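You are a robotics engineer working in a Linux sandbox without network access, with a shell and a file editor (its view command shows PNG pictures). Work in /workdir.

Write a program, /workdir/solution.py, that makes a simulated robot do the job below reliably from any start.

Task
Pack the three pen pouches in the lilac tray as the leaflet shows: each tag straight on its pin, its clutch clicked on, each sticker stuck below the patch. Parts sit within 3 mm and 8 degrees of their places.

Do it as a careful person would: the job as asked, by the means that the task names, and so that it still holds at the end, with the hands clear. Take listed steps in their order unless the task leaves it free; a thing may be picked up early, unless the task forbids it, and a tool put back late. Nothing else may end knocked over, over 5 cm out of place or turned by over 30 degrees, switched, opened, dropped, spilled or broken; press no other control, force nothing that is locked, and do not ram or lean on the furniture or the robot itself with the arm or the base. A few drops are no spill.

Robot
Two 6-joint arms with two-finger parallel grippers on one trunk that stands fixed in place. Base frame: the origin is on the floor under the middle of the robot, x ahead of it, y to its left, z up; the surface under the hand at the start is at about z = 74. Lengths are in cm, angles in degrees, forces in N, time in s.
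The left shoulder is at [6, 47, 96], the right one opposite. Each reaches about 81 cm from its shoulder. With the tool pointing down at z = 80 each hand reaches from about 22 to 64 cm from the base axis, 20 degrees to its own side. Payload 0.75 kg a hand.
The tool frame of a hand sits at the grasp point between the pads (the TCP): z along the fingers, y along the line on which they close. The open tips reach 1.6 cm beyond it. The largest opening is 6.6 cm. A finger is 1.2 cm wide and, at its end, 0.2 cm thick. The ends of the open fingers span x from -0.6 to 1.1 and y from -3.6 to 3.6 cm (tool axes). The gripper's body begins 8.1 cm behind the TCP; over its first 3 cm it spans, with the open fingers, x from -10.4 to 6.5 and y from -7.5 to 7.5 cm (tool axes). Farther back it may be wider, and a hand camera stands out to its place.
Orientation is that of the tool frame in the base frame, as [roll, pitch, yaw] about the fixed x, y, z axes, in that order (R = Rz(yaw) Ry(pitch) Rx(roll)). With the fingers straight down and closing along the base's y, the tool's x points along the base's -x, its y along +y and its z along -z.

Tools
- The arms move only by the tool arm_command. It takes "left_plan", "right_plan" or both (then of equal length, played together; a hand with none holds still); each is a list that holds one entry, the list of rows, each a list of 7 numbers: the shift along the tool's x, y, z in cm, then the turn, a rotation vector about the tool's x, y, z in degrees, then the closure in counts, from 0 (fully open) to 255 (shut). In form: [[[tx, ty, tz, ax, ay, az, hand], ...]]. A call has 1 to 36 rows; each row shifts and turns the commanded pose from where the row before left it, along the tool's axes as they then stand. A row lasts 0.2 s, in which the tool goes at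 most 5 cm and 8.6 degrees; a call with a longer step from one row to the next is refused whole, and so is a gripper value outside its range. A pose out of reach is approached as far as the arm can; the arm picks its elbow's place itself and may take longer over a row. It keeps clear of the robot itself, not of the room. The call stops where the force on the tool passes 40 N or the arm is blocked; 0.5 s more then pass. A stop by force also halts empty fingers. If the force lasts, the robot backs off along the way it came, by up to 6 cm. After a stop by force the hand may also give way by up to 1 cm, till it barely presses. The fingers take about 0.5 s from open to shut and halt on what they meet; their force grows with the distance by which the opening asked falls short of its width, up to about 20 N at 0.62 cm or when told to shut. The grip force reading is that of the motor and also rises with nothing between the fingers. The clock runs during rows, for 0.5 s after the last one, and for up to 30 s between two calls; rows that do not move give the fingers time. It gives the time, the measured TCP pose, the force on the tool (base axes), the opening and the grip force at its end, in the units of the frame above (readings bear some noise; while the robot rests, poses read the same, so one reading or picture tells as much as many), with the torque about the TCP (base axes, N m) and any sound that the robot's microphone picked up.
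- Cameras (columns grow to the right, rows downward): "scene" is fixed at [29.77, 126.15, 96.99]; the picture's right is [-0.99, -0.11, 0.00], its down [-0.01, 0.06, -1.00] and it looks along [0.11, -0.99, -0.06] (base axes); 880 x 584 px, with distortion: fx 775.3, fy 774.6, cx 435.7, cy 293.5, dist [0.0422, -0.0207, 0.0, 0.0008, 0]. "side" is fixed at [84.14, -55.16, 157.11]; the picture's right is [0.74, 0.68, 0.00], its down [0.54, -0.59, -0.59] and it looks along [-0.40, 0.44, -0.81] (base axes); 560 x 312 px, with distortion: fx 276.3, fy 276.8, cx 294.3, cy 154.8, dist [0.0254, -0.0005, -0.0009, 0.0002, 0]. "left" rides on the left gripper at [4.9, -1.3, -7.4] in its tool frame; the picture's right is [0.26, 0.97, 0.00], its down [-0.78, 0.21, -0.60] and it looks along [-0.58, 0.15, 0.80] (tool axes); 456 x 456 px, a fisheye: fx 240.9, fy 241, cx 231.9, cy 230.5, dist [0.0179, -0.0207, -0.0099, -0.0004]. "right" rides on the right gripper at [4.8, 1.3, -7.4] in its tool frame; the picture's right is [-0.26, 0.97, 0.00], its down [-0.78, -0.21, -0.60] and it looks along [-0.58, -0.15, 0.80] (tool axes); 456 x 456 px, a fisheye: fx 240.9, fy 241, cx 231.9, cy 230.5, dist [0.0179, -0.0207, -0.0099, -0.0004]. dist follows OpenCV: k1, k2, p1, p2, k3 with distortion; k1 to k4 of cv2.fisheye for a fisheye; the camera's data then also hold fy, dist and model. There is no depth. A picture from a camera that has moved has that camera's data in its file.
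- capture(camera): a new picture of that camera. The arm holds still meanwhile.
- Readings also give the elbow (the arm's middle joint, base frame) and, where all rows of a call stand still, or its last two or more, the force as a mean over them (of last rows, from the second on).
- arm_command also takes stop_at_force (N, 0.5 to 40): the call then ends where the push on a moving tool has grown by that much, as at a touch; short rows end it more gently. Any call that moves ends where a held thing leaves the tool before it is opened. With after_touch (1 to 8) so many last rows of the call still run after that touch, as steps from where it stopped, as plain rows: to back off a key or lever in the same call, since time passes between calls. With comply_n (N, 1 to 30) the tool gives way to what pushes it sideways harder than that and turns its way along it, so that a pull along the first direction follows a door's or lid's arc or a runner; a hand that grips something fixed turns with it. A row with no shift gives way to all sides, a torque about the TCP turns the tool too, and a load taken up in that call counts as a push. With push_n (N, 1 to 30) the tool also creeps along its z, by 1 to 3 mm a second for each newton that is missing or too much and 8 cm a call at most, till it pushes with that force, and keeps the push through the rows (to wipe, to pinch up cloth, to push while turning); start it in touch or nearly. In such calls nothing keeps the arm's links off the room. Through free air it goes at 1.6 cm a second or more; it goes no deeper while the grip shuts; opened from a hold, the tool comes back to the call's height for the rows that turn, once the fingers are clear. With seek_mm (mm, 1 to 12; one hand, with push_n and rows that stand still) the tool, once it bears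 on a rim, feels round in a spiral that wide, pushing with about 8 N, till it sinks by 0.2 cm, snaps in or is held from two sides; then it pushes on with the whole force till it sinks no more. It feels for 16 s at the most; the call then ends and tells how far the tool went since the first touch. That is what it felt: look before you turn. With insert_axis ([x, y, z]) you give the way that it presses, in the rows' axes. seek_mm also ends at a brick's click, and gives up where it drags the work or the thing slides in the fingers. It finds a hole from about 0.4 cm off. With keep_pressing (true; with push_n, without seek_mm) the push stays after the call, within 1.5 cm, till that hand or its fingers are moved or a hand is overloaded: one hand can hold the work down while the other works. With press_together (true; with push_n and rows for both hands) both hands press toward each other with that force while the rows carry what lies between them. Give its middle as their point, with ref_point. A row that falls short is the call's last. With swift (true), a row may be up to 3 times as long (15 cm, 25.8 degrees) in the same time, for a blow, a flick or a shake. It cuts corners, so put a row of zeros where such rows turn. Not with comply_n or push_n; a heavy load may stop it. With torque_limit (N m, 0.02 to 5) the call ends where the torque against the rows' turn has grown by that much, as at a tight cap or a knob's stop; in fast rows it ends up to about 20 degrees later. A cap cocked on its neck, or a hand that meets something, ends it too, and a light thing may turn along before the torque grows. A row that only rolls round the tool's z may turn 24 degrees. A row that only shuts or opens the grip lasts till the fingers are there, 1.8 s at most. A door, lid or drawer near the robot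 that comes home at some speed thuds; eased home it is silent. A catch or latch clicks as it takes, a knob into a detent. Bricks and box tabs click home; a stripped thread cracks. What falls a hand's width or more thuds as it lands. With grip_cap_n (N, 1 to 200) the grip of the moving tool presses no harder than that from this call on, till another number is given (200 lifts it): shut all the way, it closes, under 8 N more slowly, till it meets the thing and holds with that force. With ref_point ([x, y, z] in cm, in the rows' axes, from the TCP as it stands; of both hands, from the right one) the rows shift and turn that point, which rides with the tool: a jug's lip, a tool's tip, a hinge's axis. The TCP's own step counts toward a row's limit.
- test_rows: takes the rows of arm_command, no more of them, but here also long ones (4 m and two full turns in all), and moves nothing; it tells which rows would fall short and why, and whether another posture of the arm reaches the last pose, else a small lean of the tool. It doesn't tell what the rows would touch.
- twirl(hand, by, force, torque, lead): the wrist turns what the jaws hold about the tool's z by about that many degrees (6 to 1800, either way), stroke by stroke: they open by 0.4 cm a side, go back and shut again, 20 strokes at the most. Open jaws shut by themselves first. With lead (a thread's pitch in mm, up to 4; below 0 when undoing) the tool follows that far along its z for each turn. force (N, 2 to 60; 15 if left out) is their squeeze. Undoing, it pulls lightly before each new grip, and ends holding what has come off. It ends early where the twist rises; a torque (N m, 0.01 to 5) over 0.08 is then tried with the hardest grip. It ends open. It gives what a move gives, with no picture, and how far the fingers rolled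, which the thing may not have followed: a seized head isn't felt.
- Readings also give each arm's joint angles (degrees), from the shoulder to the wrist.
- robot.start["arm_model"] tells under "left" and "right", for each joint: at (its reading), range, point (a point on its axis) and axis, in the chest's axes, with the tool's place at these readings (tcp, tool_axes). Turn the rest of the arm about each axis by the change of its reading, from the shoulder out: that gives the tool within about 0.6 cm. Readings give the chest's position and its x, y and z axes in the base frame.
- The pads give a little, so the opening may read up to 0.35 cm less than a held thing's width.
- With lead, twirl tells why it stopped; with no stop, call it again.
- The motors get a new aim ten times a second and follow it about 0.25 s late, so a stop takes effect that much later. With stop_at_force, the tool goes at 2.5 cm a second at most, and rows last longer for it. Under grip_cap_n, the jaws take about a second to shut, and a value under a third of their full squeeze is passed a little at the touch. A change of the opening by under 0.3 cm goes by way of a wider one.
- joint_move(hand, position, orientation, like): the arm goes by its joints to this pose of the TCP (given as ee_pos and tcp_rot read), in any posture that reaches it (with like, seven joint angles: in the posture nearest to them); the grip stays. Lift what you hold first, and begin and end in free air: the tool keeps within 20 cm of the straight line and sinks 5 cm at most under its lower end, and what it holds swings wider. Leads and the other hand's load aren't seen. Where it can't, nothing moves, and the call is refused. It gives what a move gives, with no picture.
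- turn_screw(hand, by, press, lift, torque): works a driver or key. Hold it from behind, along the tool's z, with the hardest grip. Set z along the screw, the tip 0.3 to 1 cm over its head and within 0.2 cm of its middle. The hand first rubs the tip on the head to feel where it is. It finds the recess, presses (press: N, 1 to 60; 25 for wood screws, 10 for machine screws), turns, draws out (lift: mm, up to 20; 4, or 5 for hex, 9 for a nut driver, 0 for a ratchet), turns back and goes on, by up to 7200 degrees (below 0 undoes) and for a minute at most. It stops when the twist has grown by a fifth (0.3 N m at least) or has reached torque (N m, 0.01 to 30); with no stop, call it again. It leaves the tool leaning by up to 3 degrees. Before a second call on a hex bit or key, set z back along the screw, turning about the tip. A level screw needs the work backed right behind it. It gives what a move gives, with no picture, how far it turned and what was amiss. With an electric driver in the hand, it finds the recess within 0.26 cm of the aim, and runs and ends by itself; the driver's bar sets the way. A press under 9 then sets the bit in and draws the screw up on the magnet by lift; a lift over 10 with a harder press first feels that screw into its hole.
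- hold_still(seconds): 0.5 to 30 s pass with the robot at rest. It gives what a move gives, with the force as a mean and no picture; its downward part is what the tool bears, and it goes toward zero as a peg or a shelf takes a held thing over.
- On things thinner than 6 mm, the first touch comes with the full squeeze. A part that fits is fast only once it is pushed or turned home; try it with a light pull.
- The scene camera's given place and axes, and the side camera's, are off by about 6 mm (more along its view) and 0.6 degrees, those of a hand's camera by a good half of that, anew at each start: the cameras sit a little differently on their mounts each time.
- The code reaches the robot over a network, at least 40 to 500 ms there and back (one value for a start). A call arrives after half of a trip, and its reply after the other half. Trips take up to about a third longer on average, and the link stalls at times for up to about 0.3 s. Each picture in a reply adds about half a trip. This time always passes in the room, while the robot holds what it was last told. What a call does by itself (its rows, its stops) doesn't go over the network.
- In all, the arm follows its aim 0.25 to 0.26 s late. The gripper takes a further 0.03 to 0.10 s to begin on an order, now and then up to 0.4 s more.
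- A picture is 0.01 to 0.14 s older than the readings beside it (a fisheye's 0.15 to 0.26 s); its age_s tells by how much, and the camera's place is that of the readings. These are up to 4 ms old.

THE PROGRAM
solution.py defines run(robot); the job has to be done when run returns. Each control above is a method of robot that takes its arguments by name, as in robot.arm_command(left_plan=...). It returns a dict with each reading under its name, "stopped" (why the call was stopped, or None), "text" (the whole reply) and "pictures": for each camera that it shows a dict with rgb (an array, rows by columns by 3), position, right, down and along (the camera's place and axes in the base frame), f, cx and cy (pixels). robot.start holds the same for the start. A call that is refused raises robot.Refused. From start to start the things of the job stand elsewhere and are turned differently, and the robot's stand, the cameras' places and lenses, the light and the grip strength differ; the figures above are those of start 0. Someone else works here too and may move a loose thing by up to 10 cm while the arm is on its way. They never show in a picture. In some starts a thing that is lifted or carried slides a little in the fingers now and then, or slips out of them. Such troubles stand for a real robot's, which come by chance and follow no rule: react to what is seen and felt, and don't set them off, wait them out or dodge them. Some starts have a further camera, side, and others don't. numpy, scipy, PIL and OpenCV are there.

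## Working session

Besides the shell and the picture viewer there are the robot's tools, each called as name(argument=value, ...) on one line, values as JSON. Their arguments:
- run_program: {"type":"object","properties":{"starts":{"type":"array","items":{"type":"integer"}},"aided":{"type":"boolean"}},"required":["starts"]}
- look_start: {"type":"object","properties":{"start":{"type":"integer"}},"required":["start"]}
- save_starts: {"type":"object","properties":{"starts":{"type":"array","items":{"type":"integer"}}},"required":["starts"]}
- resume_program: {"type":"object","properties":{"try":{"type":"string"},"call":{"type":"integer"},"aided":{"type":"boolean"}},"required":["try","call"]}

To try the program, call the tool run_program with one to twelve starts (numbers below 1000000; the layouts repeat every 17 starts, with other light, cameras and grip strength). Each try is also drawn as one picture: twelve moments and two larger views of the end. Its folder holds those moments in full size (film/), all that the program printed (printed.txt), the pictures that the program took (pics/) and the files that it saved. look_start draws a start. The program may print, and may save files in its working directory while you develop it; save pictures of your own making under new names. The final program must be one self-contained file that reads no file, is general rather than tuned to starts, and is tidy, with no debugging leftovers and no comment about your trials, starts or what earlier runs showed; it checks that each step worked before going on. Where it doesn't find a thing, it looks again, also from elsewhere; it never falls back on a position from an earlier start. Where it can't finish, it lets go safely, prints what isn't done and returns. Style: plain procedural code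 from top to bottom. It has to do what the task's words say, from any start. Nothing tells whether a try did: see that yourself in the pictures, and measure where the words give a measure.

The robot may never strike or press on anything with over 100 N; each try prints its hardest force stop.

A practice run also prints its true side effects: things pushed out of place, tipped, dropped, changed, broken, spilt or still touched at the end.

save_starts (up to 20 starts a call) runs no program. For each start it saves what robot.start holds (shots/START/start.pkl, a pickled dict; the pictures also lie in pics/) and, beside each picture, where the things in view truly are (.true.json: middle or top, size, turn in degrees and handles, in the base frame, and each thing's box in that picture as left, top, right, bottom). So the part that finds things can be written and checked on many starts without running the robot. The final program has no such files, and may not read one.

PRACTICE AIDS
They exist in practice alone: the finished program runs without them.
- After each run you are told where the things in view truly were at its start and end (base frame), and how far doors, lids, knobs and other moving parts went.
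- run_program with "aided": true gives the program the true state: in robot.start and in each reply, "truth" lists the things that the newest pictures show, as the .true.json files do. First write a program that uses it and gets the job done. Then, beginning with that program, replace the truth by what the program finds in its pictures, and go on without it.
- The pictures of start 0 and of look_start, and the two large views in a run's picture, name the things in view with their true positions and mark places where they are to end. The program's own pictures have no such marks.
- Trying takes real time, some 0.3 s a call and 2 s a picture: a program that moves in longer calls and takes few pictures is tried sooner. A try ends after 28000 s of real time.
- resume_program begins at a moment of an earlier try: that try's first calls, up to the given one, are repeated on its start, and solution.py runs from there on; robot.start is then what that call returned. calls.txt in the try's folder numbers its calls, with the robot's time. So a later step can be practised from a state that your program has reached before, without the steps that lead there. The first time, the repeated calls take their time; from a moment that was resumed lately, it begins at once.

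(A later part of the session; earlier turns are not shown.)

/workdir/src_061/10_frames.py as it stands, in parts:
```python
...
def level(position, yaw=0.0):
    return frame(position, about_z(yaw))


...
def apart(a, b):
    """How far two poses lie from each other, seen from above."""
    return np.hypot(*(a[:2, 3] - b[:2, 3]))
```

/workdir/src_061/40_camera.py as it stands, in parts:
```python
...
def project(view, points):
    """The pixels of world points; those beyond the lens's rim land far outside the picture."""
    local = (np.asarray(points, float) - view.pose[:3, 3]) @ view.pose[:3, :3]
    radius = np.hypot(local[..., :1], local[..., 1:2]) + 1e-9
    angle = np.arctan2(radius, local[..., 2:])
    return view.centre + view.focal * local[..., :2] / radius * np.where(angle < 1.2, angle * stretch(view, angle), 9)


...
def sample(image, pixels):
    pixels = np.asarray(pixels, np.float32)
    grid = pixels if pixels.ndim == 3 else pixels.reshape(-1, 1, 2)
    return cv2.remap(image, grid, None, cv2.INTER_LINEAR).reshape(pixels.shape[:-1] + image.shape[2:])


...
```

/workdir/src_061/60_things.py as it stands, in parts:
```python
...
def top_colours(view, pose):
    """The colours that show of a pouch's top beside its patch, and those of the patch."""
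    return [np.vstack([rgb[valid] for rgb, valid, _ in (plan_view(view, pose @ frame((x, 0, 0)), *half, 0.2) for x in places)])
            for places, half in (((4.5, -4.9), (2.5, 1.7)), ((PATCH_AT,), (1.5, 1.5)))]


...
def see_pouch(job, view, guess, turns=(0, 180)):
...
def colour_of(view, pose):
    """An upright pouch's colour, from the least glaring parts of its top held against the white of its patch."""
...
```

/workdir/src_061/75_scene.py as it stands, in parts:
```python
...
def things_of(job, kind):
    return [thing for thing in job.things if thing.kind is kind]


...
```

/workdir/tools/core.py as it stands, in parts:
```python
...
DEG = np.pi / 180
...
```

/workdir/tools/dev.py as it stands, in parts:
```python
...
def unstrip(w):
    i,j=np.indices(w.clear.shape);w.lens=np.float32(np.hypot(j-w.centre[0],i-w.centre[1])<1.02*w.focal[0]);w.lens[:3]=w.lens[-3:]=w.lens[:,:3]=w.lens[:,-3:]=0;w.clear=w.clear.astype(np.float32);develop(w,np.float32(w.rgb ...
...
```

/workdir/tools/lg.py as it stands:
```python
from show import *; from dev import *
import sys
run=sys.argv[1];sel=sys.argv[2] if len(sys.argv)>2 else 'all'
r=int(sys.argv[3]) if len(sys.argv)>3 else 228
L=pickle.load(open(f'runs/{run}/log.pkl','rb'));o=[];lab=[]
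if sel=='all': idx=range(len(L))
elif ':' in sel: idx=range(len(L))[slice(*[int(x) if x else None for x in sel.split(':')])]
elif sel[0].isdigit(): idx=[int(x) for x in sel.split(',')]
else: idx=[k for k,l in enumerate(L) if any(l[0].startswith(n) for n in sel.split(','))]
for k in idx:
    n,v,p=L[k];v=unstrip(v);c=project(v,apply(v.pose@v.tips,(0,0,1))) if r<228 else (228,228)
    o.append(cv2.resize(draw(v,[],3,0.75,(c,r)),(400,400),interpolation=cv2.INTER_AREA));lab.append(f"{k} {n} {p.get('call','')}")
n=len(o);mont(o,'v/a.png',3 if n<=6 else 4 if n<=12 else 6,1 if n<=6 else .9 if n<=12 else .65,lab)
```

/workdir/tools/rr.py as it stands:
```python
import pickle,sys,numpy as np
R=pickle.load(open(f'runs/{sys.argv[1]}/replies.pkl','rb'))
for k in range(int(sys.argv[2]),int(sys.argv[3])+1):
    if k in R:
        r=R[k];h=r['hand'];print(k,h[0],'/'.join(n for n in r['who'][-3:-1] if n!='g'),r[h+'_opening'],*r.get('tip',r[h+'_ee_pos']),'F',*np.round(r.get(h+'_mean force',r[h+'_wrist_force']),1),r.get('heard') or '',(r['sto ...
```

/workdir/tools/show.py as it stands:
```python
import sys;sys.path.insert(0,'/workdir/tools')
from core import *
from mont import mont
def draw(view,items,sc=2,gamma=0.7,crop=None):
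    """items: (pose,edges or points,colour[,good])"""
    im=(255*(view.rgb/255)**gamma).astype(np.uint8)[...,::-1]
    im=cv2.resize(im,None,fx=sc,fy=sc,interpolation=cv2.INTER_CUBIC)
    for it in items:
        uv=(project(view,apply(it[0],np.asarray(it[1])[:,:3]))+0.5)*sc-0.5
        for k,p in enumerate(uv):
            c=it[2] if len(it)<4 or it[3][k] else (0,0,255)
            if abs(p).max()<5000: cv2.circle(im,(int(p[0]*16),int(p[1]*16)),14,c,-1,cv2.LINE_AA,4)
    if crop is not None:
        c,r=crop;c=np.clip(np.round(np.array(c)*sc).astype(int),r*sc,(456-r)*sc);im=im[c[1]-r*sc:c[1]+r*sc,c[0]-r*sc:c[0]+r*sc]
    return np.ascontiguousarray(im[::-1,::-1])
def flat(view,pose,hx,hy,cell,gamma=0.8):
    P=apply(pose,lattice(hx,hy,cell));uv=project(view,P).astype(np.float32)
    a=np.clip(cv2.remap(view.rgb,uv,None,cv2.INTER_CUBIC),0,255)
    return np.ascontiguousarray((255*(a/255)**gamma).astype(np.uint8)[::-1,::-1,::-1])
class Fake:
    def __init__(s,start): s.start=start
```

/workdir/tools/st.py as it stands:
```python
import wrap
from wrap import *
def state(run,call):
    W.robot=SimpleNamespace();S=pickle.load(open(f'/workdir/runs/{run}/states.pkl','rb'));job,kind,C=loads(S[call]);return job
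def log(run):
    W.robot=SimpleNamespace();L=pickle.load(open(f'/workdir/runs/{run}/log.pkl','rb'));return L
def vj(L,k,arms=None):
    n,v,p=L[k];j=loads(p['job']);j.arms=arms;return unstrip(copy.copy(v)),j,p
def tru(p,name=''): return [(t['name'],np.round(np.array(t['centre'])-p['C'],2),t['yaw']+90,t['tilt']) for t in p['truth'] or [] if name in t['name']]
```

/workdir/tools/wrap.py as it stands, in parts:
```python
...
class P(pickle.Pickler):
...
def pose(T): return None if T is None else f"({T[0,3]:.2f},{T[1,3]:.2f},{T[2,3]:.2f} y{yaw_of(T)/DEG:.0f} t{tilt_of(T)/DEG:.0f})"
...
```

```bash
cd /workdir && python tools/lg.py 063_start1001 26,28,31,40,42,54 && cat > tools/t60.py <<'E'
"""colour statistics of pouches over all aided logs"""
from st import *
import glob,os,sys
from multiprocessing import Pool
def one(run):
    out=[]
    try: L=log(run)
    except Exception as e: return out
    for k,(n,v,p) in enumerate(L):
        if not p.get('truth') or p.get('C') is None: continue
        if n not in('search','find_again','check','deliver','look_closely'): continue
        T=tru(p,'pen pouch')
        if n in('deliver','check') and k%3: continue
        vv=None
        for name,c,yaw,tilt in T:
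            if tilt and tilt>8: continue
            guess=level(c+(0,0,1.1),yaw*DEG)
            if vv is None: vv=unstrip(copy.copy(v))
            px=project(vv,guess[:3,3])
            if sample(vv.clear,px)<0.9: continue
            try: pose=see_pouch(None,vv,guess)
            except Exception as e: continue
            if pose is None or apart(pose,guess)>2: continue
            top,white=top_colours(vv,pose)
            out.append((run,k,n,name.split()[0],top.astype(np.float16),white.astype(np.float16),colour_of(vv,pose),float(np.linalg.norm(pose[:3,3]-vv.pose[:3,3]))))
        if k>110: break
    return out
if __name__=='__main__':
    runs=[os.path.basename(os.path.dirname(f)) for f in sorted(glob.glob('/workdir/runs/*/log.pkl')) if os.path.basename(os.path.dirname(f))[:3]>=sys.argv[1]]
    print(len(runs))
    with Pool(os.cpu_count()) as P: R=sum(P.map(one,runs),[])
    pickle.dump(R,open('/workdir/v/colours.pkl','wb'));print(len(R))
    for r in R:
        if r[3]!=r[6]: print(r[:4],r[6:])
E
nproc; ls runs | awk -F_ '{print $1}' | uniq -c | tail -25 | tr '\n' ' '; cat tools/dev.py
```

```text
2
      1 039       1 040       2 041       1 042       1 043       4 044       1 045       1 046       4 047       2 048       1 049       1 050       2 051       1 052       6 053       1 054       8 055      10 056       1 057       1 058       1 059       1 060       8 061      12 062      12 063 from core import *
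import core,pickle,copy,sys
np.set_printoptions(precision=2,suppress=True,linewidth=200)
def strip(v):
    w=copy.copy(v);w.hand=v.arm.hand;w.tips=v.arm.tips.copy();w.mount=v.arm.mount.copy();w.arm=None;w.rgb=(v.rgb/np.maximum(1,v.rgb.max(axis=(0,1))/255)).round().astype(np.uint8);w.grey=w.green=w.yellow=w.lens=None;w.clear=v.clear.astype(np.uint8);return w
def unstrip(w):
    i,j=np.indices(w.clear.shape);w.lens=np.float32(np.hypot(j-w.centre[0],i-w.centre[1])<1.02*w.focal[0]);w.lens[:3]=w.lens[-3:]=w.lens[:,:3]=w.lens[:,-3:]=0;w.clear=w.clear.astype(np.float32);develop(w,np.float32(w.rgb));return w
def save_arms(arms,path):
    pickle.dump({h:{k:v for k,v in vars(a).items() if k not in('robot','other','reply')} for h,a in arms.items()},open(path,'wb'))
def load_arms(robot,path):
    arms={h:SimpleNamespace(robot=robot,**d) for h,d in pickle.load(open(path,'rb')).items()}
    return arms
def truth(r,name=''):
    T=r['truth'];out={}
    if isinstance(T,dict): T=[t for v in T.values() for t in (v['things'] if isinstance(v,dict) else v)]
    for t in T:
        if name in t['name']: out[(t['name'],tuple(t['centre']))]=t
    return list(out.values())
C0=np.array([43.3,-12.5,76.5])
class Lab:
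    def __init__(s,robot,path,c=C0):
        s.robot=robot;s.arms=load_arms(robot,path);s.log=[];s.c=np.array(c)
    def shot(s,a,name,*names,info=None):
        r=s.robot.capture(camera=a.hand);v=view_of(a,r['pictures'][a.hand]);T=[]
        for n in names:
            for t in truth(r,n):
                T.append(t);print('   T',t['name'],np.array(t['centre'])-s.c,{k:t[k] for k in t if k not in('name','centre','box','size')})
        s.log.append((name,strip(v),dict(info=info,truth=truth(r) if 'truth' in r else None)));return v
    def say(s,a,name):
        T=tip_pose(a);r=a.reply
        extra=[l for l in r['text'].split('\n') if not l.startswith(('left','right','chest','time_s'))]
        print(name,'tip',T[:3,3],'lead',(a.aim-a.q)/DEG,'F',a.force,'open',a.opening,'ff',r[a.hand+'_finger_force'],r['stopped'],extra)
    def end(s):
        pickle.dump(s.log,open('log.pkl','wb'));save_arms(s.arms,'arms.pkl')
class Counted:
    def __init__(s,robot,count): s.r=robot;s.n=count;s.states={};s.replies={};s.arms=None;s.start=robot.start;s.Refused=robot.Refused;s.extra=lambda:None
    def keep(s):
        if s.arms: s.states[s.n]=pickle.dumps({h:{k:v for k,v in vars(a).items() if k not in('robot','other','reply')} for h,a in s.arms.items()})
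    def __getattr__(s,name):
        f=getattr(s.r,name)
        def g(**k):
            s.keep();s.n+=1;r=f(**k);s.replies[s.n]={k:v for k,v in r.items() if k not in('pictures','truth')};return r
        return g
class Lab2(Lab):
    def __init__(s,robot,run,call,c=C0):
        import os
        s.robot=Counted(robot,call);s.log=[];s.c=np.array(c);p=f'/workdir/runs/{run}/'
        D=pickle.loads(pickle.load(open(p+'states.pkl','rb'))[call]) if os.path.exists(p+'states.pkl') else pickle.load(open(p+'arms.pkl','rb'))
        s.arms={h:SimpleNamespace(robot=s.robot,**d) for h,d in D.items()};s.robot.arms=s.arms
        for a in s.arms.values():
            if not hasattr(a,'meant'): a.meant=tip_pose(a)[:3,:3]
    def shot(s,a,name,*names,info=None,near=None):
        r=s.robot.capture(camera=a.hand);v=view_of(a,r['pictures'][a.hand]);near=tip_pose(a)[:3,3] if near is None else near
        for n in names:
            T=[t for t in truth(r,n) if 'leaflet' not in t['name']]
            if not T: print('   T no',n);continue
            t=min(T,key=lambda t:np.linalg.norm(t['centre']-s.c-near));print('   T',n,np.array(t['centre'])-s.c,'yaw',t['yaw']+90,'tilt',t['tilt'],np.array(t['foot_top_z'])-76.5)
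        s.log.append((name,strip(v),dict(info=info,truth=truth(r) if 'truth' in r else None)));return v
    def say(s,a,name):
        T=tip_pose(a);r=a.reply
        extra=[l for l in r['text'].split('\n') if not l.startswith(('left','right','chest','time_s'))]
        print(s.robot.n,name,T[:3,3],'lead',np.round((a.aim-a.q)/DEG,1),'F',np.round(a.force,1),'o',a.opening,r['stopped'] or '',extra or '')
    def end(s):
        s.robot.keep();pickle.dump(s.log,open('log.pkl','wb'));pickle.dump(s.robot.states,open('states.pkl','wb'));pickle.dump(s.robot.replies,open('replies.pkl','wb'));print('calls',s.robot.n)
def S(T): return six_of(T)*[1,1,1,57.3,57.3,57.3]
def patch(v,T=level((0,0,2))):
    r=seek_outline(v,v.grey,T,PATCH_EDGES,1,np.arange(-4,5,2)*DEG)
    f=fit_outline(v,v.grey,r[0][1],PATCH_EDGES,[.5,.5,.5,.005,.005,.1],(4,2,2))
    if f.share<.9 or f.seen<.9: print('  patch',f.share,f.seen)
    return f.pose
def tagfit(v,T,tilt=.1):
    r=seek_outline(v,v.grey,T,TAG_EDGES,1,np.arange(-12,13,3)*DEG)
    f=fit_outline(v,v.grey,r[0][1],TAG_EDGES,[.5,.5,.3,tilt,tilt,.1],(4,2,2))
    if f.share<.75: print('  tag',f.share,f.seen)
    return f.pose
def clfit(v,T,spread=[.3,.3,.04,.02,.02,0]):
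    w=copy.copy(v);w.clear=np.ones_like(v.clear);im=yellowness(v)
    for rs in((8,4),(3,2)):
        f=fit_outline(w,im,T,silhouette(v,T,CLUTCH_HULL),spread,rs,1.5);T=f.pose
    if f.share<.8: print('  clutch',f.share)
    return T
def stfit(v,T,spread=[.5,.5,.3,.05,.05,0]):
    r=seek_outline(v,v.grey,T,STICKER_EDGES,1)
    f=fit_outline(v,v.grey,r[0][1],STICKER_EDGES,spread,(4,2,2))
    if f.share<.85: print('  sticker',f.share,f.seen)
    return f.pose
def touch(a,low,point=(0,0,0),push=2.,step=.2):
    f0=a.force[2]
    for k in range(25):
        slide(a,(0,0,-step))
        if k==0: f0=max(f0,a.force[2]) if f0<0 else f0
        if a.force[2]>f0+push or apply(tip_pose(a),point)[2]<low: break
    return apply(tip_pose(a),point)[2]
```

View /workdir/v/a.png

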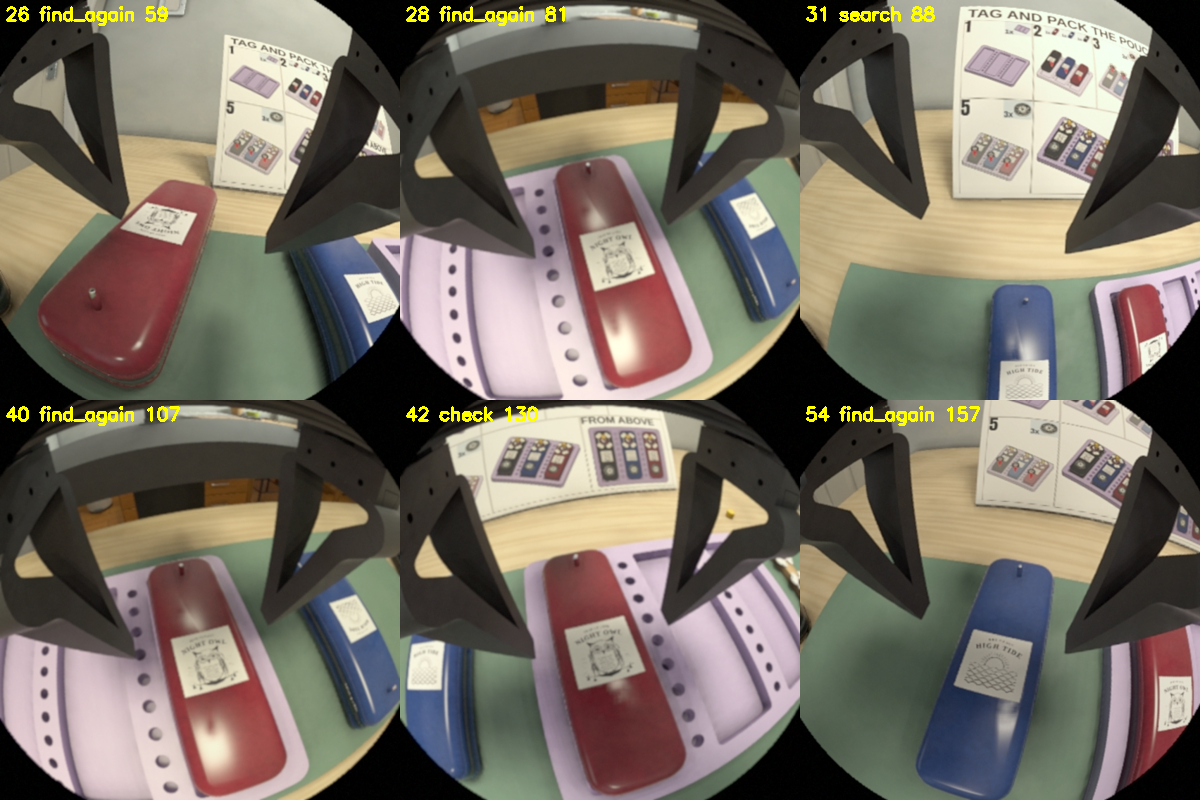

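```bash
cd /workdir && sed -n 1,32p runs/063_start1001/trace.txt | cut -c1-260; cd tools; python - <<'E'
from st import *
L=log('063_start1001')
for k in (26,28,29,30,40,42):
    v,j,p=vj(L,k)
    print(k,[(t.colour,t.home,np.round(t.pose[:3,3],1).tolist()) for t in things_of(j,POUCH)])
    for t in things_of(j,POUCH):
        pose=see_pouch(j,v,t.pose)
        if pose is None: continue
        top,white=top_colours(v,pose)
        print('   ',t.colour,colour_of(v,pose),np.median(top[np.argsort(top[:,1])[:len(top)//2]],axis=0),np.percentile(white,75,axis=0),len(top),len(white))
E
```

```text
20 cal right 8 [ 0.6  0.5  0.1 -2.7  0.5 -0.7  0.  -0.  -0.2] True
37 cal left 8 [ 0.6  0.2  0.1 -2.8 -0.6  2.1 -0.1 -0.  -0.2] True
56 search red(6,32) blue(1,20) black(-7,45) c(17,-19) c(14,-29) c(9,-26) t(6,-19) s(6,-34) t(-7,-19) t(-1,-19) s(-0,-34) s(-7,-34)
56 MOVE pouch left 8 (5.88,31.99,1.65 y171 t0) y-9p30 > (0.00,8.00,2.00 y180 t0) y-0p30
59  seen v26 True (5.92,31.99,1.59 y171 t0) T(5.9,32.0,0.5 y171 t0)
62  home True [-0.02  0.18  0.11] 2c drag 3.9
64  reached True [-0.05  0.15  0.12] F 0.2
66  picked (-0.03,0.00,-0.18 y0 t0) 5.12
68  held v27 (0.09,0.01,0.03 y0 t0) (-0.66,11.86,5.59 y179 t1) T(-0.6,11.9,4.4 y179 t1)
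68  tray (-0.01,-0.01,-0.02 y-0 t0)
72  home True [ 0.07  0.02 -0.17] 3c drag 2.2
76  lowered True [-0.07  0.08  0.11] [-5.66 11.35  3.74]
78 MOVE pouch right 1 (-0.01,7.99,1.98 y180 t0) y180p0 > red y-0p0
81  seen v28 False (-0.05,8.07,1.92 y180 t0) T(0.0,8.1,0.9 y-180 t0)
81  picked None 6.61
105 search blue(1,20) black(-7,45) black(-0,8)
105 MOVE pouch right 1 (-0.05,8.07,1.92 y180 t0) y180p0 > black y-0p0
107  seen v40 True (-0.04,8.02,2.03 y179 t0) T(0.0,8.1,0.9 y-180 t0)
109  home True [-0.03  0.05  0.22] 1c drag 3.4
111  reached True [-0.07 -0.12  0.02] F -0.4
113  picked (0.03,0.00,-0.02 y0 t0) 5.13
115  held v41 (0.06,-0.01,0.01 y0 t0) (1.92,4.04,7.98 y0 t0) T(1.9,4.1,6.8 y0 t0)
115  tray (0.01,-0.01,0.02 y-0 t0)
121  home True [-0.09  0.07  0.  ] 5c drag 3.0
126  lowered True [-0.06 -0.01  0.01] [-3.83 -2.68  3.87]
130  tray (0.00,0.02,0.01 y-0 t0)
130  CHECK v42 pouch black True (-0.03,-0.03,-0.06 y0 t0) T(0.0,8.0,0.9 y0 t0)
154 search blue(1,20) black(-7,45) black(-0,8)
154 MOVE pouch left 6 (1.29,19.93,1.70 y-2 t0) y-2p0 > (-0.70,20.00,1.60 y30 t0) y30p0
157  seen v54 True (1.26,19.89,1.64 y-2 t0) T(1.3,19.9,0.5 y-2 t0)
159  home True [ 0.04 -0.    0.28] 1c drag 3.2
162  reached True [-0.04  0.    0.1 ] F 0.2
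26 [('red', None, [5.9, 32.0, 1.7]), ('blue', None, [1.3, 19.9, 1.6]), ('black', None, [-6.6, 45.4, 0.7])]
    red red [87.61 33.49 34.04] [216.07 207.83 181.82] 850 289
28 [('blue', None, [1.3, 19.9, 1.6]), ('black', None, [-6.6, 45.4, 0.7]), ('red', None, [-0.0, 8.0, 2.0])]
    blue blue [ 54.57  72.   111.74] [247.13 244.45 213.17] 464 289
    red black [82.8  47.19 46.13] [212.34 204.7  173.93] 850 289
29 [('blue', None, [1.3, 19.9, 1.6]), ('black', None, [-6.6, 45.4, 0.7]), ('black', None, [-0.0, 8.1, 1.9])]
    blue blue [ 53.67  65.   100.03] [234.37 224.06 199.39] 845 277
    black red [126.28  44.7   45.59] [240.37 227.6  203.63] 425 273
30 [('blue', None, [1.3, 19.9, 1.6]), ('black', None, [-6.6, 45.4, 0.7]), ('black', None, [-0.0, 8.1, 1.9])]
    blue blue [ 55.89  68.07 101.95] [247.59 238.38 208.77] 850 289
40 [('blue', None, [1.3, 19.9, 1.7]), ('black', None, [-6.6, 45.4, 0.7]), ('black', None, [-0.0, 8.1, 1.9])]
    blue blue [48.62 64.31 99.24] [227.79 223.21 190.36] 450 289
    black black [78.16 42.78 40.08] [198.74 189.53 157.09] 850 289
42 [('blue', None, [1.3, 19.9, 1.7]), ('black', None, [-6.6, 45.4, 0.7]), ('black', None, [0.0, 8.0, 2.0])]
    black red [71.21 26.37 27.53] [154.66 150.2  131.28] 850 289
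```

```bash
cd /workdir/tools && time timeout 560 python t60.py 039
```

```text
68
2293
('041_start19', 22, 'search', 'black') ('red', 23.51429989581629)
('041_start19', 39, 'check', 'black') ('red', 12.146997283011652)
('041_start19', 48, 'deliver', 'black') ('red', 9.396519682509355)
('041_start19', 48, 'deliver', 'blue') ('black', 11.814083044325725)
('041_start19', 64, 'search', 'black') ('red', 18.759005512673557)
('041_start19', 66, 'search', 'black') ('red', 22.459213014778292)
('041_start19', 79, 'search', 'black') ('red', 29.065136156606375)
('041_start19', 82, 'search', 'black') ('red', 20.934233954972054)
('041_start19', 93, 'check', 'black') ('red', 16.88571077241198)
('041_start19', 99, 'check', 'black') ('red', 17.251694514109133)
('041_start23', 51, 'check', 'blue') ('black', 14.841323819216514)
('041_start23', 51, 'check', 'red') ('black', 11.58360875058184)
('044_start39', 63, 'find_again', 'blue') ('black', 30.577017048847964)
('044_start39', 66, 'find_again', 'red') ('black', 42.90806841517104)
('044_start39', 78, 'find_again', 'blue') ('black', 30.641530035159242)
('044_start44', 48, 'deliver', 'red') ('black', 12.45933111905348)
('047_start38', 71, 'search', 'black') ('red', 26.29833744477632)
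('047_start38', 85, 'search', 'blue') ('black', 15.590135463348112)
('047_start38', 95, 'search', 'black') ('red', 26.215551967239566)
('047_start38', 109, 'search', 'blue') ('black', 32.93654828006253)
('047_start39', 78, 'deliver', 'blue') ('black', 16.911704059563817)
('047_start39', 90, 'check', 'blue') ('black', 20.608989226674318)
('047_start61', 66, 'check', 'black') ('red', 15.262848247634722)
('047_start61', 81, 'check', 'blue') ('black', 15.175691774821065)
('047_start63', 51, 'deliver', 'red') ('black', 12.155242160396854)
('047_start63', 70, 'search', 'blue') ('black', 23.963661341650564)
('047_start63', 90, 'check', 'blue') ('black', 12.107823050495927)
('051_start113', 49, 'find_again', 'blue') ('black', 14.718066948603132)
('051_start113', 77, 'search', 'black') ('red', 20.60013513758546)
('051_start113', 105, 'check', 'blue') ('black', 15.998599224360573)
('051_start113', 111, 'check', 'black') ('red', 12.481719259051552)
('053_start204', 60, 'deliver', 'red') ('black', 11.596208057843086)
('053_start204', 63, 'check', 'blue') ('black', 13.94727710443111)
('053_start204', 78, 'check', 'blue') ('black', 13.149167257767987)
('053_start204', 81, 'check', 'blue') ('black', 16.772646833835303)
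('053_start205', 45, 'deliver', 'blue') ('black', 11.9500815144884)
('053_start205', 66, 'deliver', 'blue') ('black', 10.125463539851399)
('053_start205', 69, 'deliver', 'blue') ('black', 12.452660168762828)
('053_start205', 72, 'deliver', 'blue') ('black', 12.199639039920543)
('053_start205', 81, 'deliver', 'blue') ('black', 13.468920546000954)
('053_start205', 84, 'deliver', 'blue') ('black', 13.479212490747981)
('053_start205', 87, 'deliver', 'blue') ('black', 14.06685666149941)
('053_start205', 90, 'deliver', 'blue') ('black', 13.554983580041977)
('053_start206', 99, 'deliver', 'blue') ('black', 11.34905501292709)
('053_start206', 102, 'deliver', 'blue') ('black', 9.860154632626958)
('053_start207', 42, 'deliver', 'blue') ('black', 11.038760776482539)
('053_start207', 72, 'check', 'blue') ('black', 15.18133092780385)
('053_start207', 84, 'check', 'blue') ('black', 15.4593740870404)
('053_start208', 44, 'find_again', 'blue') ('black', 15.682450372176623)
('053_start208', 90, 'check', 'blue') ('black', 13.111550230384097)
('053_start208', 93, 'check', 'black') ('red', 19.675371935454972)
('055_start210', 48, 'deliver', 'blue') ('black', 10.59685535922267)
('055_start210', 54, 'check', 'red') ('black', 11.46972369550488)
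('055_start210', 59, 'find_again', 'blue') ('black', 50.89613108600639)
('055_start210', 63, 'check', 'blue') ('black', 13.7015943594434)
('055_start210', 78, 'check', 'blue') ('black', 13.80569321576749)
('055_start213', 48, 'deliver', 'red') ('black', 10.199725163797906)
('055_start213', 69, 'check', 'blue') ('black', 15.023521176041754)
('055_start213', 75, 'check', 'blue') ('black', 13.377496050128068)
('055_start213', 78, 'check', 'black') ('red', 19.136769335113875)
('055_start213', 78, 'check', 'blue') ('black', 16.145867968700053)
('055_start214', 48, 'deliver', 'red') ('black', 10.376924099814792)
('055_start214', 81, 'check', 'black') ('red', 18.641164417208095)
('055_start214', 81, 'check', 'blue') ('black', 15.651666526309295)
('055_start216', 42, 'deliver', 'blue') ('black', 10.182375545800612)
('055_start216', 48, 'check', 'red') ('black', 11.179042523094607)
('055_start218', 55, 'search', 'red') ('black', 18.79800190752739)
('055_start218', 72, 'check', 'blue') ('black', 12.772286684075695)
('055_start218', 84, 'check', 'blue') ('black', 15.211285582039556)
('055_start218', 90, 'check', 'blue') ('black', 13.081008378106564)
('055_start218', 93, 'check', 'black') ('red', 19.328317711256965)
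('055_start218', 93, 'check', 'blue') ('black', 15.821632053480313)
('055_start219', 42, 'deliver', 'red') ('black', 19.3022404084609)
('055_start219', 54, 'check', 'blue') ('black', 11.579577538219102)
('055_start219', 66, 'check', 'red') ('black', 14.550741851378367)
('055_start219', 81, 'check', 'blue') ('black', 13.504149746180985)
('055_start219', 84, 'check', 'black') ('red', 20.629304468809373)
('055_start219', 84, 'check', 'blue') ('black', 16.079269161399292)
('055_start220', 72, 'check', 'blue') ('black', 13.260322700369786)
('055_start220', 75, 'check', 'black') ('red', 19.430321323149922)
('056_start205', 54, 'deliver', 'red') ('black', 11.086342227545659)
('056_start205', 66, 'deliver', 'red') ('black', 13.327399607780508)
('056_start205', 69, 'check', 'blue') ('black', 12.131836674957304)
('056_start205', 84, 'check', 'blue') ('black', 11.934178378591149)
('056_start209', 45, 'deliver', 'red') ('black', 10.18229064765295)
('056_start209', 84, 'check', 'black') ('red', 16.939862185823273)
('056_start209', 84, 'check', 'blue') ('black', 19.842113108842508)
('056_start212', 60, 'check', 'red') ('black', 12.239511596239064)
('056_start212', 69, 'check', 'blue') ('black', 15.533772269571408)
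('056_start212', 75, 'check', 'blue') ('black', 12.789191236446745)
('056_start212', 75, 'check', 'red') ('black', 11.613913688411241)
('056_start212', 78, 'check', 'black') ('red', 20.929521645677376)
('056_start215', 78, 'check', 'blue') ('black', 16.136481468381934)
('056_start215', 84, 'check', 'red') ('black', 11.711024081646343)
('056_start217', 60, 'check', 'blue') ('black', 11.763769071851767)
('056_start217', 75, 'check', 'blue') ('black', 11.609418050066578)
('056_start217', 78, 'check', 'blue') ('black', 15.858461635754463)
('056_start221', 48, 'deliver', 'red') ('black', 10.991142364717795)
('056_start221', 75, 'check', 'blue') ('black', 19.73631640634198)
('056_start222', 33, 'deliver', 'red') ('black', 19.998718817332033)
('056_start222', 63, 'check', 'black') ('red', 14.851661765597012)
('056_start222', 75, 'check', 'blue') ('black', 18.677454349532734)
('056_start223', 39, 'find_again', 'blue') ('black', 15.785373600587922)
('056_start223', 69, 'check', 'blue') ('black', 16.369634084442158)
('056_start223', 87, 'check', 'blue') ('black', 13.090521002120012)
('056_start223', 90, 'check', 'black') ('red', 21.600260368683074)
('056_start224', 75, 'check', 'blue') ('black', 20.955657284351346)
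('056_start225', 41, 'find_again', 'blue') ('black', 16.46305868480311)
('056_start225', 71, 'find_again', 'black') ('red', 16.016996170455958)
('056_start225', 78, 'check', 'blue') ('black', 15.64678974623024)
('056_start225', 84, 'check', 'blue') ('black', 12.953569561199956)
('056_start225', 84, 'check', 'red') ('black', 12.335423975757523)
('056_start225', 87, 'check', 'black') ('red', 20.47505824362938)
('061_start231', 81, 'check', 'black') ('red', 18.860902666782355)
('061_start231', 81, 'check', 'blue') ('black', 16.220271752646624)
('061_start232', 81, 'check', 'blue') ('black', 20.038618380972796)
('061_start235', 45, 'check', 'blue') ('black', 11.592249812315025)
('061_start235', 57, 'check', 'red') ('black', 14.308567358076274)
('061_start235', 72, 'check', 'blue') ('black', 12.90982840194521)
('061_start235', 75, 'check', 'black') ('red', 19.651374070620765)
('061_start235', 75, 'check', 'blue') ('black', 16.25671345138131)
('061_start240', 39, 'find_again', 'blue') ('black', 14.75340154430263)
('061_start240', 71, 'find_again', 'blue') ('black', 14.990195567854014)
('061_start240', 84, 'check', 'black') ('red', 15.434239337419092)
('061_start240', 84, 'check', 'blue') ('black', 18.654482787607453)
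('061_start242', 63, 'check', 'red') ('black', 12.198306500199541)
('061_start242', 72, 'check', 'blue') ('black', 15.3646988925888)
('061_start242', 78, 'check', 'black') ('red', 18.461408814752634)
('061_start242', 78, 'check', 'blue') ('black', 12.568522140575203)
('061_start242', 78, 'check', 'red') ('black', 12.01064987994653)
('061_start242', 81, 'check', 'black') ('red', 20.558399424116335)
('061_start249', 84, 'check', 'blue') ('black', 19.814543291993974)
('061_start257', 84, 'check', 'blue') ('black', 13.502992480577799)
('061_start257', 87, 'check', 'black') ('red', 21.745915827468252)
('063_start1001', 28, 'find_again', 'red') ('black', 12.694521133797933)
('063_start1001', 40, 'find_again', 'red') ('black', 11.94887464395748)
('063_start1002', 34, 'find_again', 'blue') ('black', 40.7121122257888)
('063_start1002', 53, 'find_again', 'red') ('black', 43.75378054274801)
('063_start1002', 57, 'check', 'blue') ('black', 14.36789446166605)
('063_start1002', 72, 'check', 'blue') ('black', 14.249713539748571)
('063_start1003', 69, 'find_again', 'blue') ('black', 15.109220402018762)
('063_start1003', 81, 'check', 'black') ('red', 19.57091834051029)
('063_start1003', 81, 'check', 'blue') ('black', 16.22406677733702)
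('063_start1003', 83, 'find_again', 'black') ('red', 15.482945504353301)
('063_start1005', 40, 'find_again', 'blue') ('black', 15.515284939755507)
('063_start1005', 81, 'check', 'blue') ('black', 12.551626216922394)
('063_start1005', 84, 'check', 'black') ('red', 20.893077674753723)
('063_start1005', 88, 'find_again', 'blue') ('black', 14.89240492389752)
('063_start1005', 91, 'find_again', 'blue') ('black', 19.969249129016042)
('063_start1006', 48, 'check', 'red') ('black', 11.078612694152186)
('063_start1006', 75, 'check', 'blue') ('black', 19.31748513516196)
('063_start1007', 78, 'check', 'blue') ('black', 16.01342923420776)
('063_start1007', 84, 'check', 'blue') ('black', 13.534255664154024)
('063_start1007', 87, 'check', 'black') ('red', 21.078124914772594)
('063_start1009', 45, 'deliver', 'blue') ('black', 11.318850477067924)
('063_start1009', 60, 'check', 'blue') ('black', 14.079456759618699)
('063_start1009', 75, 'check', 'blue') ('black', 14.395842609726094)
('063_start1010', 42, 'deliver', 'blue') ('black', 10.49581935938063)
('063_start1010', 48, 'check', 'red') ('black', 11.276710388678454)
('063_start1010', 78, 'check', 'blue') ('black', 18.950545649268616)
('063_start1011', 51, 'deliver', 'blue') ('black', 8.505030081058946)
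('063_start1011', 78, 'check', 'blue') ('black', 19.313958267749005)
('063_start1012', 51, 'deliver', 'red') ('black', 11.340450634533957)
('063_start1012', 57, 'deliver', 'red') ('black', 14.6726309471294)
('063_start1012', 81, 'check', 'blue') ('black', 19.36896875733547)
('063_start1012', 81, 'check', 'red') ('black', 17.35088996929314)
real	2m29.690s
user	4m39.489s
sys	0m5.997s
```

```bash
cd /workdir/tools && cat > t61.py <<'E'
from st import *
R=pickle.load(open('/workdir/v/colours.pkl','rb'))
first={}
for run in {r[0] for r in R}:
    ls=open(f'/workdir/runs/{run}/trace.txt').read().split('\n')
    c=[int(l.split()[0]) for l in ls if ' MOVE tag' in l]
    L=None
    vs=[l for l in ls if ' seen v' in l and c and int(l.split()[0])>c[0]]
    first[run]=int(vs[0].split('seen v')[1].split()[0]) if vs else 999
    if not any('MOVE pouch' in l for l in ls): first[run]=0
R=[r for r in R if r[1]<first[r[0]] and r[2]!='deliver']
pickle.dump(R,open('/workdir/v/colours2.pkl','wb'))
print(len(R))
def feats(r):
    top,white=r[4].astype(float),r[5].astype(float)
    w=np.percentile(white,75,axis=0)
    a=(np.median(top[np.argsort(top[:,1])[:len(top)//2]],axis=0)+15)/w
    t=top/w;lin=t**1.9
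    d=lin[:,0]-lin[:,2]
    g=t[:,0]-t[:,2]
    ok=top.max(axis=1)<235
    ratio=np.log((top[:,0]+15)/w[0]/((top[:,2]+15)/w[2]))
    return [np.log(a[0]/a[2]),np.median(d),np.median(g),np.median(ratio),np.median(t[:,0]-t[:,1]),np.median(t[:,2]-t[:,1]),np.percentile(ratio,20),np.percentile(ratio,80)]
F=np.array([feats(r) for r in R]);C=np.array([r[3] for r in R])
for j,n in enumerate(['logratio now','lin diff','gamma diff','med ratio','r-g','b-g','ratio20','ratio80']):
    print(n)
    for c in('red','black','blue'): print('   ',c,(C==c).sum(),np.round(np.percentile(F[C==c,j],[0,1,5,50,95,99,100]),3).tolist())
for r,f in zip(R,F):
    if (r[3]=='red' and f[0]<.45) or (r[3]=='blue' and f[0]>-.42) or (r[3]=='black' and abs(f[0])>.2): print(r[:4],round(r[7]),np.round(f,2))
E
python t61.py
```

```text
1091
logratio now
    red 421 [0.269, 0.452, 0.528, 0.637, 0.744, 0.899, 0.987]
    black 277 [-0.11, -0.105, -0.085, 0.002, 0.114, 0.253, 0.522]
    blue 393 [-0.891, -0.838, -0.799, -0.704, -0.578, -0.42, -0.036]
lin diff
    red 421 [0.081, 0.118, 0.139, 0.228, 0.312, 0.406, 0.481]
    black 277 [-0.008, -0.002, -0.001, 0.002, 0.015, 0.034, 0.235]
    blue 393 [-0.415, -0.356, -0.31, -0.23, -0.169, -0.132, -0.123]
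gamma diff
    red 421 [0.14, 0.191, 0.216, 0.277, 0.34, 0.398, 0.467]
    black 277 [-0.013, -0.008, -0.003, 0.006, 0.039, 0.071, 0.279]
    blue 393 [-0.411, -0.382, -0.338, -0.283, -0.21, -0.165, -0.149]
med ratio
    red 421 [0.293, 0.37, 0.466, 0.605, 0.706, 0.848, 0.918]
    black 277 [-0.111, -0.095, -0.078, -0.012, 0.113, 0.411, 0.605]
    blue 393 [-0.864, -0.785, -0.745, -0.652, -0.463, -0.325, -0.222]
r-g
    red 421 [0.162, 0.213, 0.24, 0.301, 0.371, 0.427, 0.48]
    black 277 [-0.004, -0.002, 0.001, 0.007, 0.021, 0.056, 0.302]
    blue 393 [-0.109, -0.092, -0.081, -0.065, -0.04, -0.005, 0.016]
b-g
    red 421 [0.001, 0.006, 0.01, 0.026, 0.036, 0.043, 0.048]
    black 277 [-0.033, -0.023, -0.014, -0.0, 0.005, 0.008, 0.022]
    blue 393 [0.121, 0.136, 0.171, 0.218, 0.257, 0.287, 0.305]
ratio20
    red 421 [0.083, 0.157, 0.345, 0.553, 0.663, 0.787, 0.825]
    black 277 [-0.129, -0.119, -0.099, -0.036, 0.094, 0.182, 0.452]
    blue 393 [-0.909, -0.864, -0.823, -0.735, -0.61, -0.475, -0.407]
ratio80
    red 421 [0.447, 0.502, 0.554, 0.662, 0.758, 0.919, 1.0]
    black 277 [-0.087, -0.071, -0.06, 0.011, 0.139, 0.557, 0.666]
    blue 393 [-0.842, -0.743, -0.708, -0.565, -0.185, -0.111, 0.27]
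('041_start19', 18, 'search', 'blue') 25 [-0.4  -0.16 -0.2  -0.38  0.    0.2  -0.44 -0.34]
('041_start19', 19, 'search', 'black') 19 [ 0.3   0.02  0.05  0.25  0.03 -0.02  0.15  0.31]
('041_start19', 21, 'search', 'blue') 25 [-0.41 -0.18 -0.21 -0.35  0.02  0.22 -0.42 -0.27]
('041_start19', 22, 'search', 'black') 24 [ 0.51  0.02  0.07  0.5   0.05 -0.02  0.45  0.53]
('041_start19', 34, 'find_again', 'blue') 14 [-0.33 -0.13 -0.17 -0.33  0.01  0.18 -0.41 -0.28]
('041_start19', 37, 'find_again', 'black') 13 [ 0.23  0.02  0.04  0.19  0.03 -0.02  0.14  0.24]
('041_start19', 39, 'check', 'black') 12 [ 0.52  0.03  0.07  0.38  0.06 -0.01  0.33  0.52]
('055_start219', 28, 'find_again', 'red') 13 [0.42 0.12 0.17 0.41 0.19 0.03 0.15 0.55]
('061_start235', 28, 'find_again', 'red') 11 [0.45 0.08 0.16 0.46 0.16 0.02 0.27 0.62]
('063_start1001', 28, 'find_again', 'red') 13 [0.27 0.11 0.14 0.29 0.16 0.03 0.2  0.59]
('063_start1001', 40, 'find_again', 'red') 12 [0.29 0.11 0.15 0.29 0.17 0.03 0.19 0.57]
('063_start1002', 34, 'find_again', 'blue') 41 [-0.04 -0.19 -0.15 -0.22 -0.03  0.12 -0.62  0.27]
('063_start1003', 17, 'search', 'black') 19 [ 0.24  0.02  0.04  0.21  0.03 -0.01  0.19  0.25]
('063_start1003', 18, 'search', 'black') 22 [ 0.23  0.02  0.05  0.2   0.03 -0.02  0.17  0.24]
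('063_start1011', 27, 'find_again', 'red') 13 [0.42 0.15 0.19 0.3  0.21 0.03 0.08 0.45]
```

```bash
cd /workdir/tools && cat >> t61.py <<'E'
print()
for r,f in zip(R,F):
    if (r[3]=='red' and f[4]<.2) or (r[3]=='blue' and f[5]<.14) or (r[3]=='black' and (f[4]>.04 or f[5]>.01)): print(r[:4],round(r[7]),np.round(f,2),len(r[4]),len(r[5]))
E
python t61.py | tail -22; cd ..; python tools/brief.py 063_start1012 | head -12; sed -n 1,14p runs/063_start1012/trace.txt | cut -c1-220; python tools/rr.py 063_start1012 54 60
```

```text
('063_start1001', 28, 'find_again', 'red') 13 [0.27 0.11 0.14 0.29 0.16 0.03 0.2  0.59]
('063_start1001', 40, 'find_again', 'red') 12 [0.29 0.11 0.15 0.29 0.17 0.03 0.19 0.57]
('063_start1002', 34, 'find_again', 'blue') 41 [-0.04 -0.19 -0.15 -0.22 -0.03  0.12 -0.62  0.27]
('063_start1003', 17, 'search', 'black') 19 [ 0.24  0.02  0.04  0.21  0.03 -0.01  0.19  0.25]
('063_start1003', 18, 'search', 'black') 22 [ 0.23  0.02  0.05  0.2   0.03 -0.02  0.17  0.24]
('063_start1011', 27, 'find_again', 'red') 13 [0.42 0.15 0.19 0.3  0.21 0.03 0.08 0.45]

('041_start19', 22, 'search', 'black') 24 [ 0.51  0.02  0.07  0.5   0.05 -0.02  0.45  0.53] 635 289
('041_start19', 39, 'check', 'black') 12 [ 0.52  0.03  0.07  0.38  0.06 -0.01  0.33  0.52] 850 289
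('051_start105', 27, 'search', 'black') 20 [-0.01  0.02  0.04  0.13  0.04  0.01 -0.01  0.65] 730 289
('051_start105', 36, 'search', 'black') 20 [0.02 0.23 0.28 0.61 0.3  0.02 0.01 0.66] 586 289
('051_start105', 45, 'search', 'black') 20 [0.   0.23 0.28 0.6  0.3  0.02 0.   0.67] 600 289
('055_start219', 28, 'find_again', 'red') 13 [0.42 0.12 0.17 0.41 0.19 0.03 0.15 0.55] 850 289
('056_start209', 19, 'search', 'blue') 21 [-0.5  -0.17 -0.16 -0.32 -0.03  0.14 -0.52 -0.12] 426 267
('056_start217', 33, 'find_again', 'blue') 11 [-0.59 -0.18 -0.16 -0.59 -0.04  0.13 -0.75 -0.31] 850 289
('056_start225', 36, 'find_again', 'black') 14 [-0.01 -0.01 -0.01 -0.06 -0.    0.01 -0.1  -0.02] 850 289
('061_start235', 28, 'find_again', 'red') 11 [0.45 0.08 0.16 0.46 0.16 0.02 0.27 0.62] 850 289
('063_start1001', 28, 'find_again', 'red') 13 [0.27 0.11 0.14 0.29 0.16 0.03 0.2  0.59] 850 289
('063_start1001', 40, 'find_again', 'red') 12 [0.29 0.11 0.15 0.29 0.17 0.03 0.19 0.57] 850 289
('063_start1001', 58, 'search', 'blue') 18 [-0.63 -0.12 -0.15 -0.33 -0.03  0.13 -0.73 -0.11] 509 288
('063_start1002', 34, 'find_again', 'blue') 41 [-0.04 -0.19 -0.15 -0.22 -0.03  0.12 -0.62  0.27] 850 289
('063_start1008', 19, 'search', 'blue') 20 [-0.54 -0.18 -0.17 -0.32 -0.04  0.14 -0.56 -0.1 ] 425 275
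== 063_start1012
 [search 57: 13]
57 pouch r (29,-1,-0) y5p43>blue y-0p40 !FORCE@58 FORGET SEEN-NO PICK-NO 6.59
62 pouch l (1,40,1) y77p34>stage y-0p40
86 pouch r (0,7,1) y-0p0>red y-0p0 ok(-.05,.01,-.04 y1 t0)
111 pouch r (-0,18,1) y-1p10>blue y-0p10 ok(.16,.12,-.01 y0 t0)
135 pouch l (-1,26,1) y1p10>stage y-0p10
162 pouch r (-3,17,1) y0p10>black y-0p10 ok(-.09,.02,.10 y1 t0)
189 review 
189 tag r (-0,-18,-0) y45p10>black y52p10 ok(.03,.04,-.03 y0 t0)
215 tag r (-7,-19,-0) y51p5>blue y51p5 shift(0.0,-0.0,0.1 y6 t0) ok(.05,.08,-.05 y-0 t0)
239 tag r (5,-19,-0) y51p5>red y52p5 shift(0.0,0.0,0.1 y4 t0) ok(.03,-.01,-.02 y-0 t0)
19 cal right 8 [ 0.2 -0.   0.4 -1.7 -1.4 -0.1  0.1  0.  -0.3] True
38 cal left 8 [ 1.1  0.1  0.1 -4.8 -1.2  4.7  0.   0.  -0.2] True
57 search black(-1,26) red(1,40) blue(-1,18) c(11,-16) t(-7,-19) t(-1,-19) t(6,-19) blue(30,-1) s(-1,-34) s(6,-34) c(-7,-45) c(-17,-23) s(-7,-34)
57 MOVE pouch right 6 (29.57,-1.27,-0.46 y5 t6) y5p43 > blue y-0p40
58   !! stopped in row 22 (right hand): the force on the tool passed its limit at 4 None ['travel', 'go', 'follow']
62  FORGET pouch
62  seen v28 False (29.57,-1.27,-0.46 y5 t6) T(-0.8,18.0,0.5 y-1 t0)
62  picked None 6.59
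62 MOVE pouch left 17 (1.19,40.12,1.48 y76 t7) y77p34 > (0.00,8.00,2.00 y0 t0) y-0p40
65  seen v29 True (1.23,40.15,1.50 y76 t7) T(1.2,40.0,0.4 y76 t6)
69  home True [-0.09  0.1   0.14] 3c drag 3.6
71  reached True [-0.14  0.06  0.14] F -0.3
73  picked (0.02,0.00,-0.14 y0 t0) 5.09
75  held v30 (0.12,-0.10,-0.02 y0 t0) (2.19,12.07,12.40 y0 t1) T(2.1,12.1,11.3 y0 t2)
54 r travel/go 6.59 9.85 -22.06 11.38 F 6.8 1.2 -2.4  
56 r travel/go 6.59 -7.7 -21.93 11.72 F 8.2 1.1 -0.9  
58 r travel/go 6.59 27.63 -0.83 2.97 F 9.0 4.5 -4.2  stopped in row 22 (right hand): the force on the tool passed
59 r find_again/travel 6.59 27.22 -0.96 10.47 F 15.7 8.8 -4.0  
```

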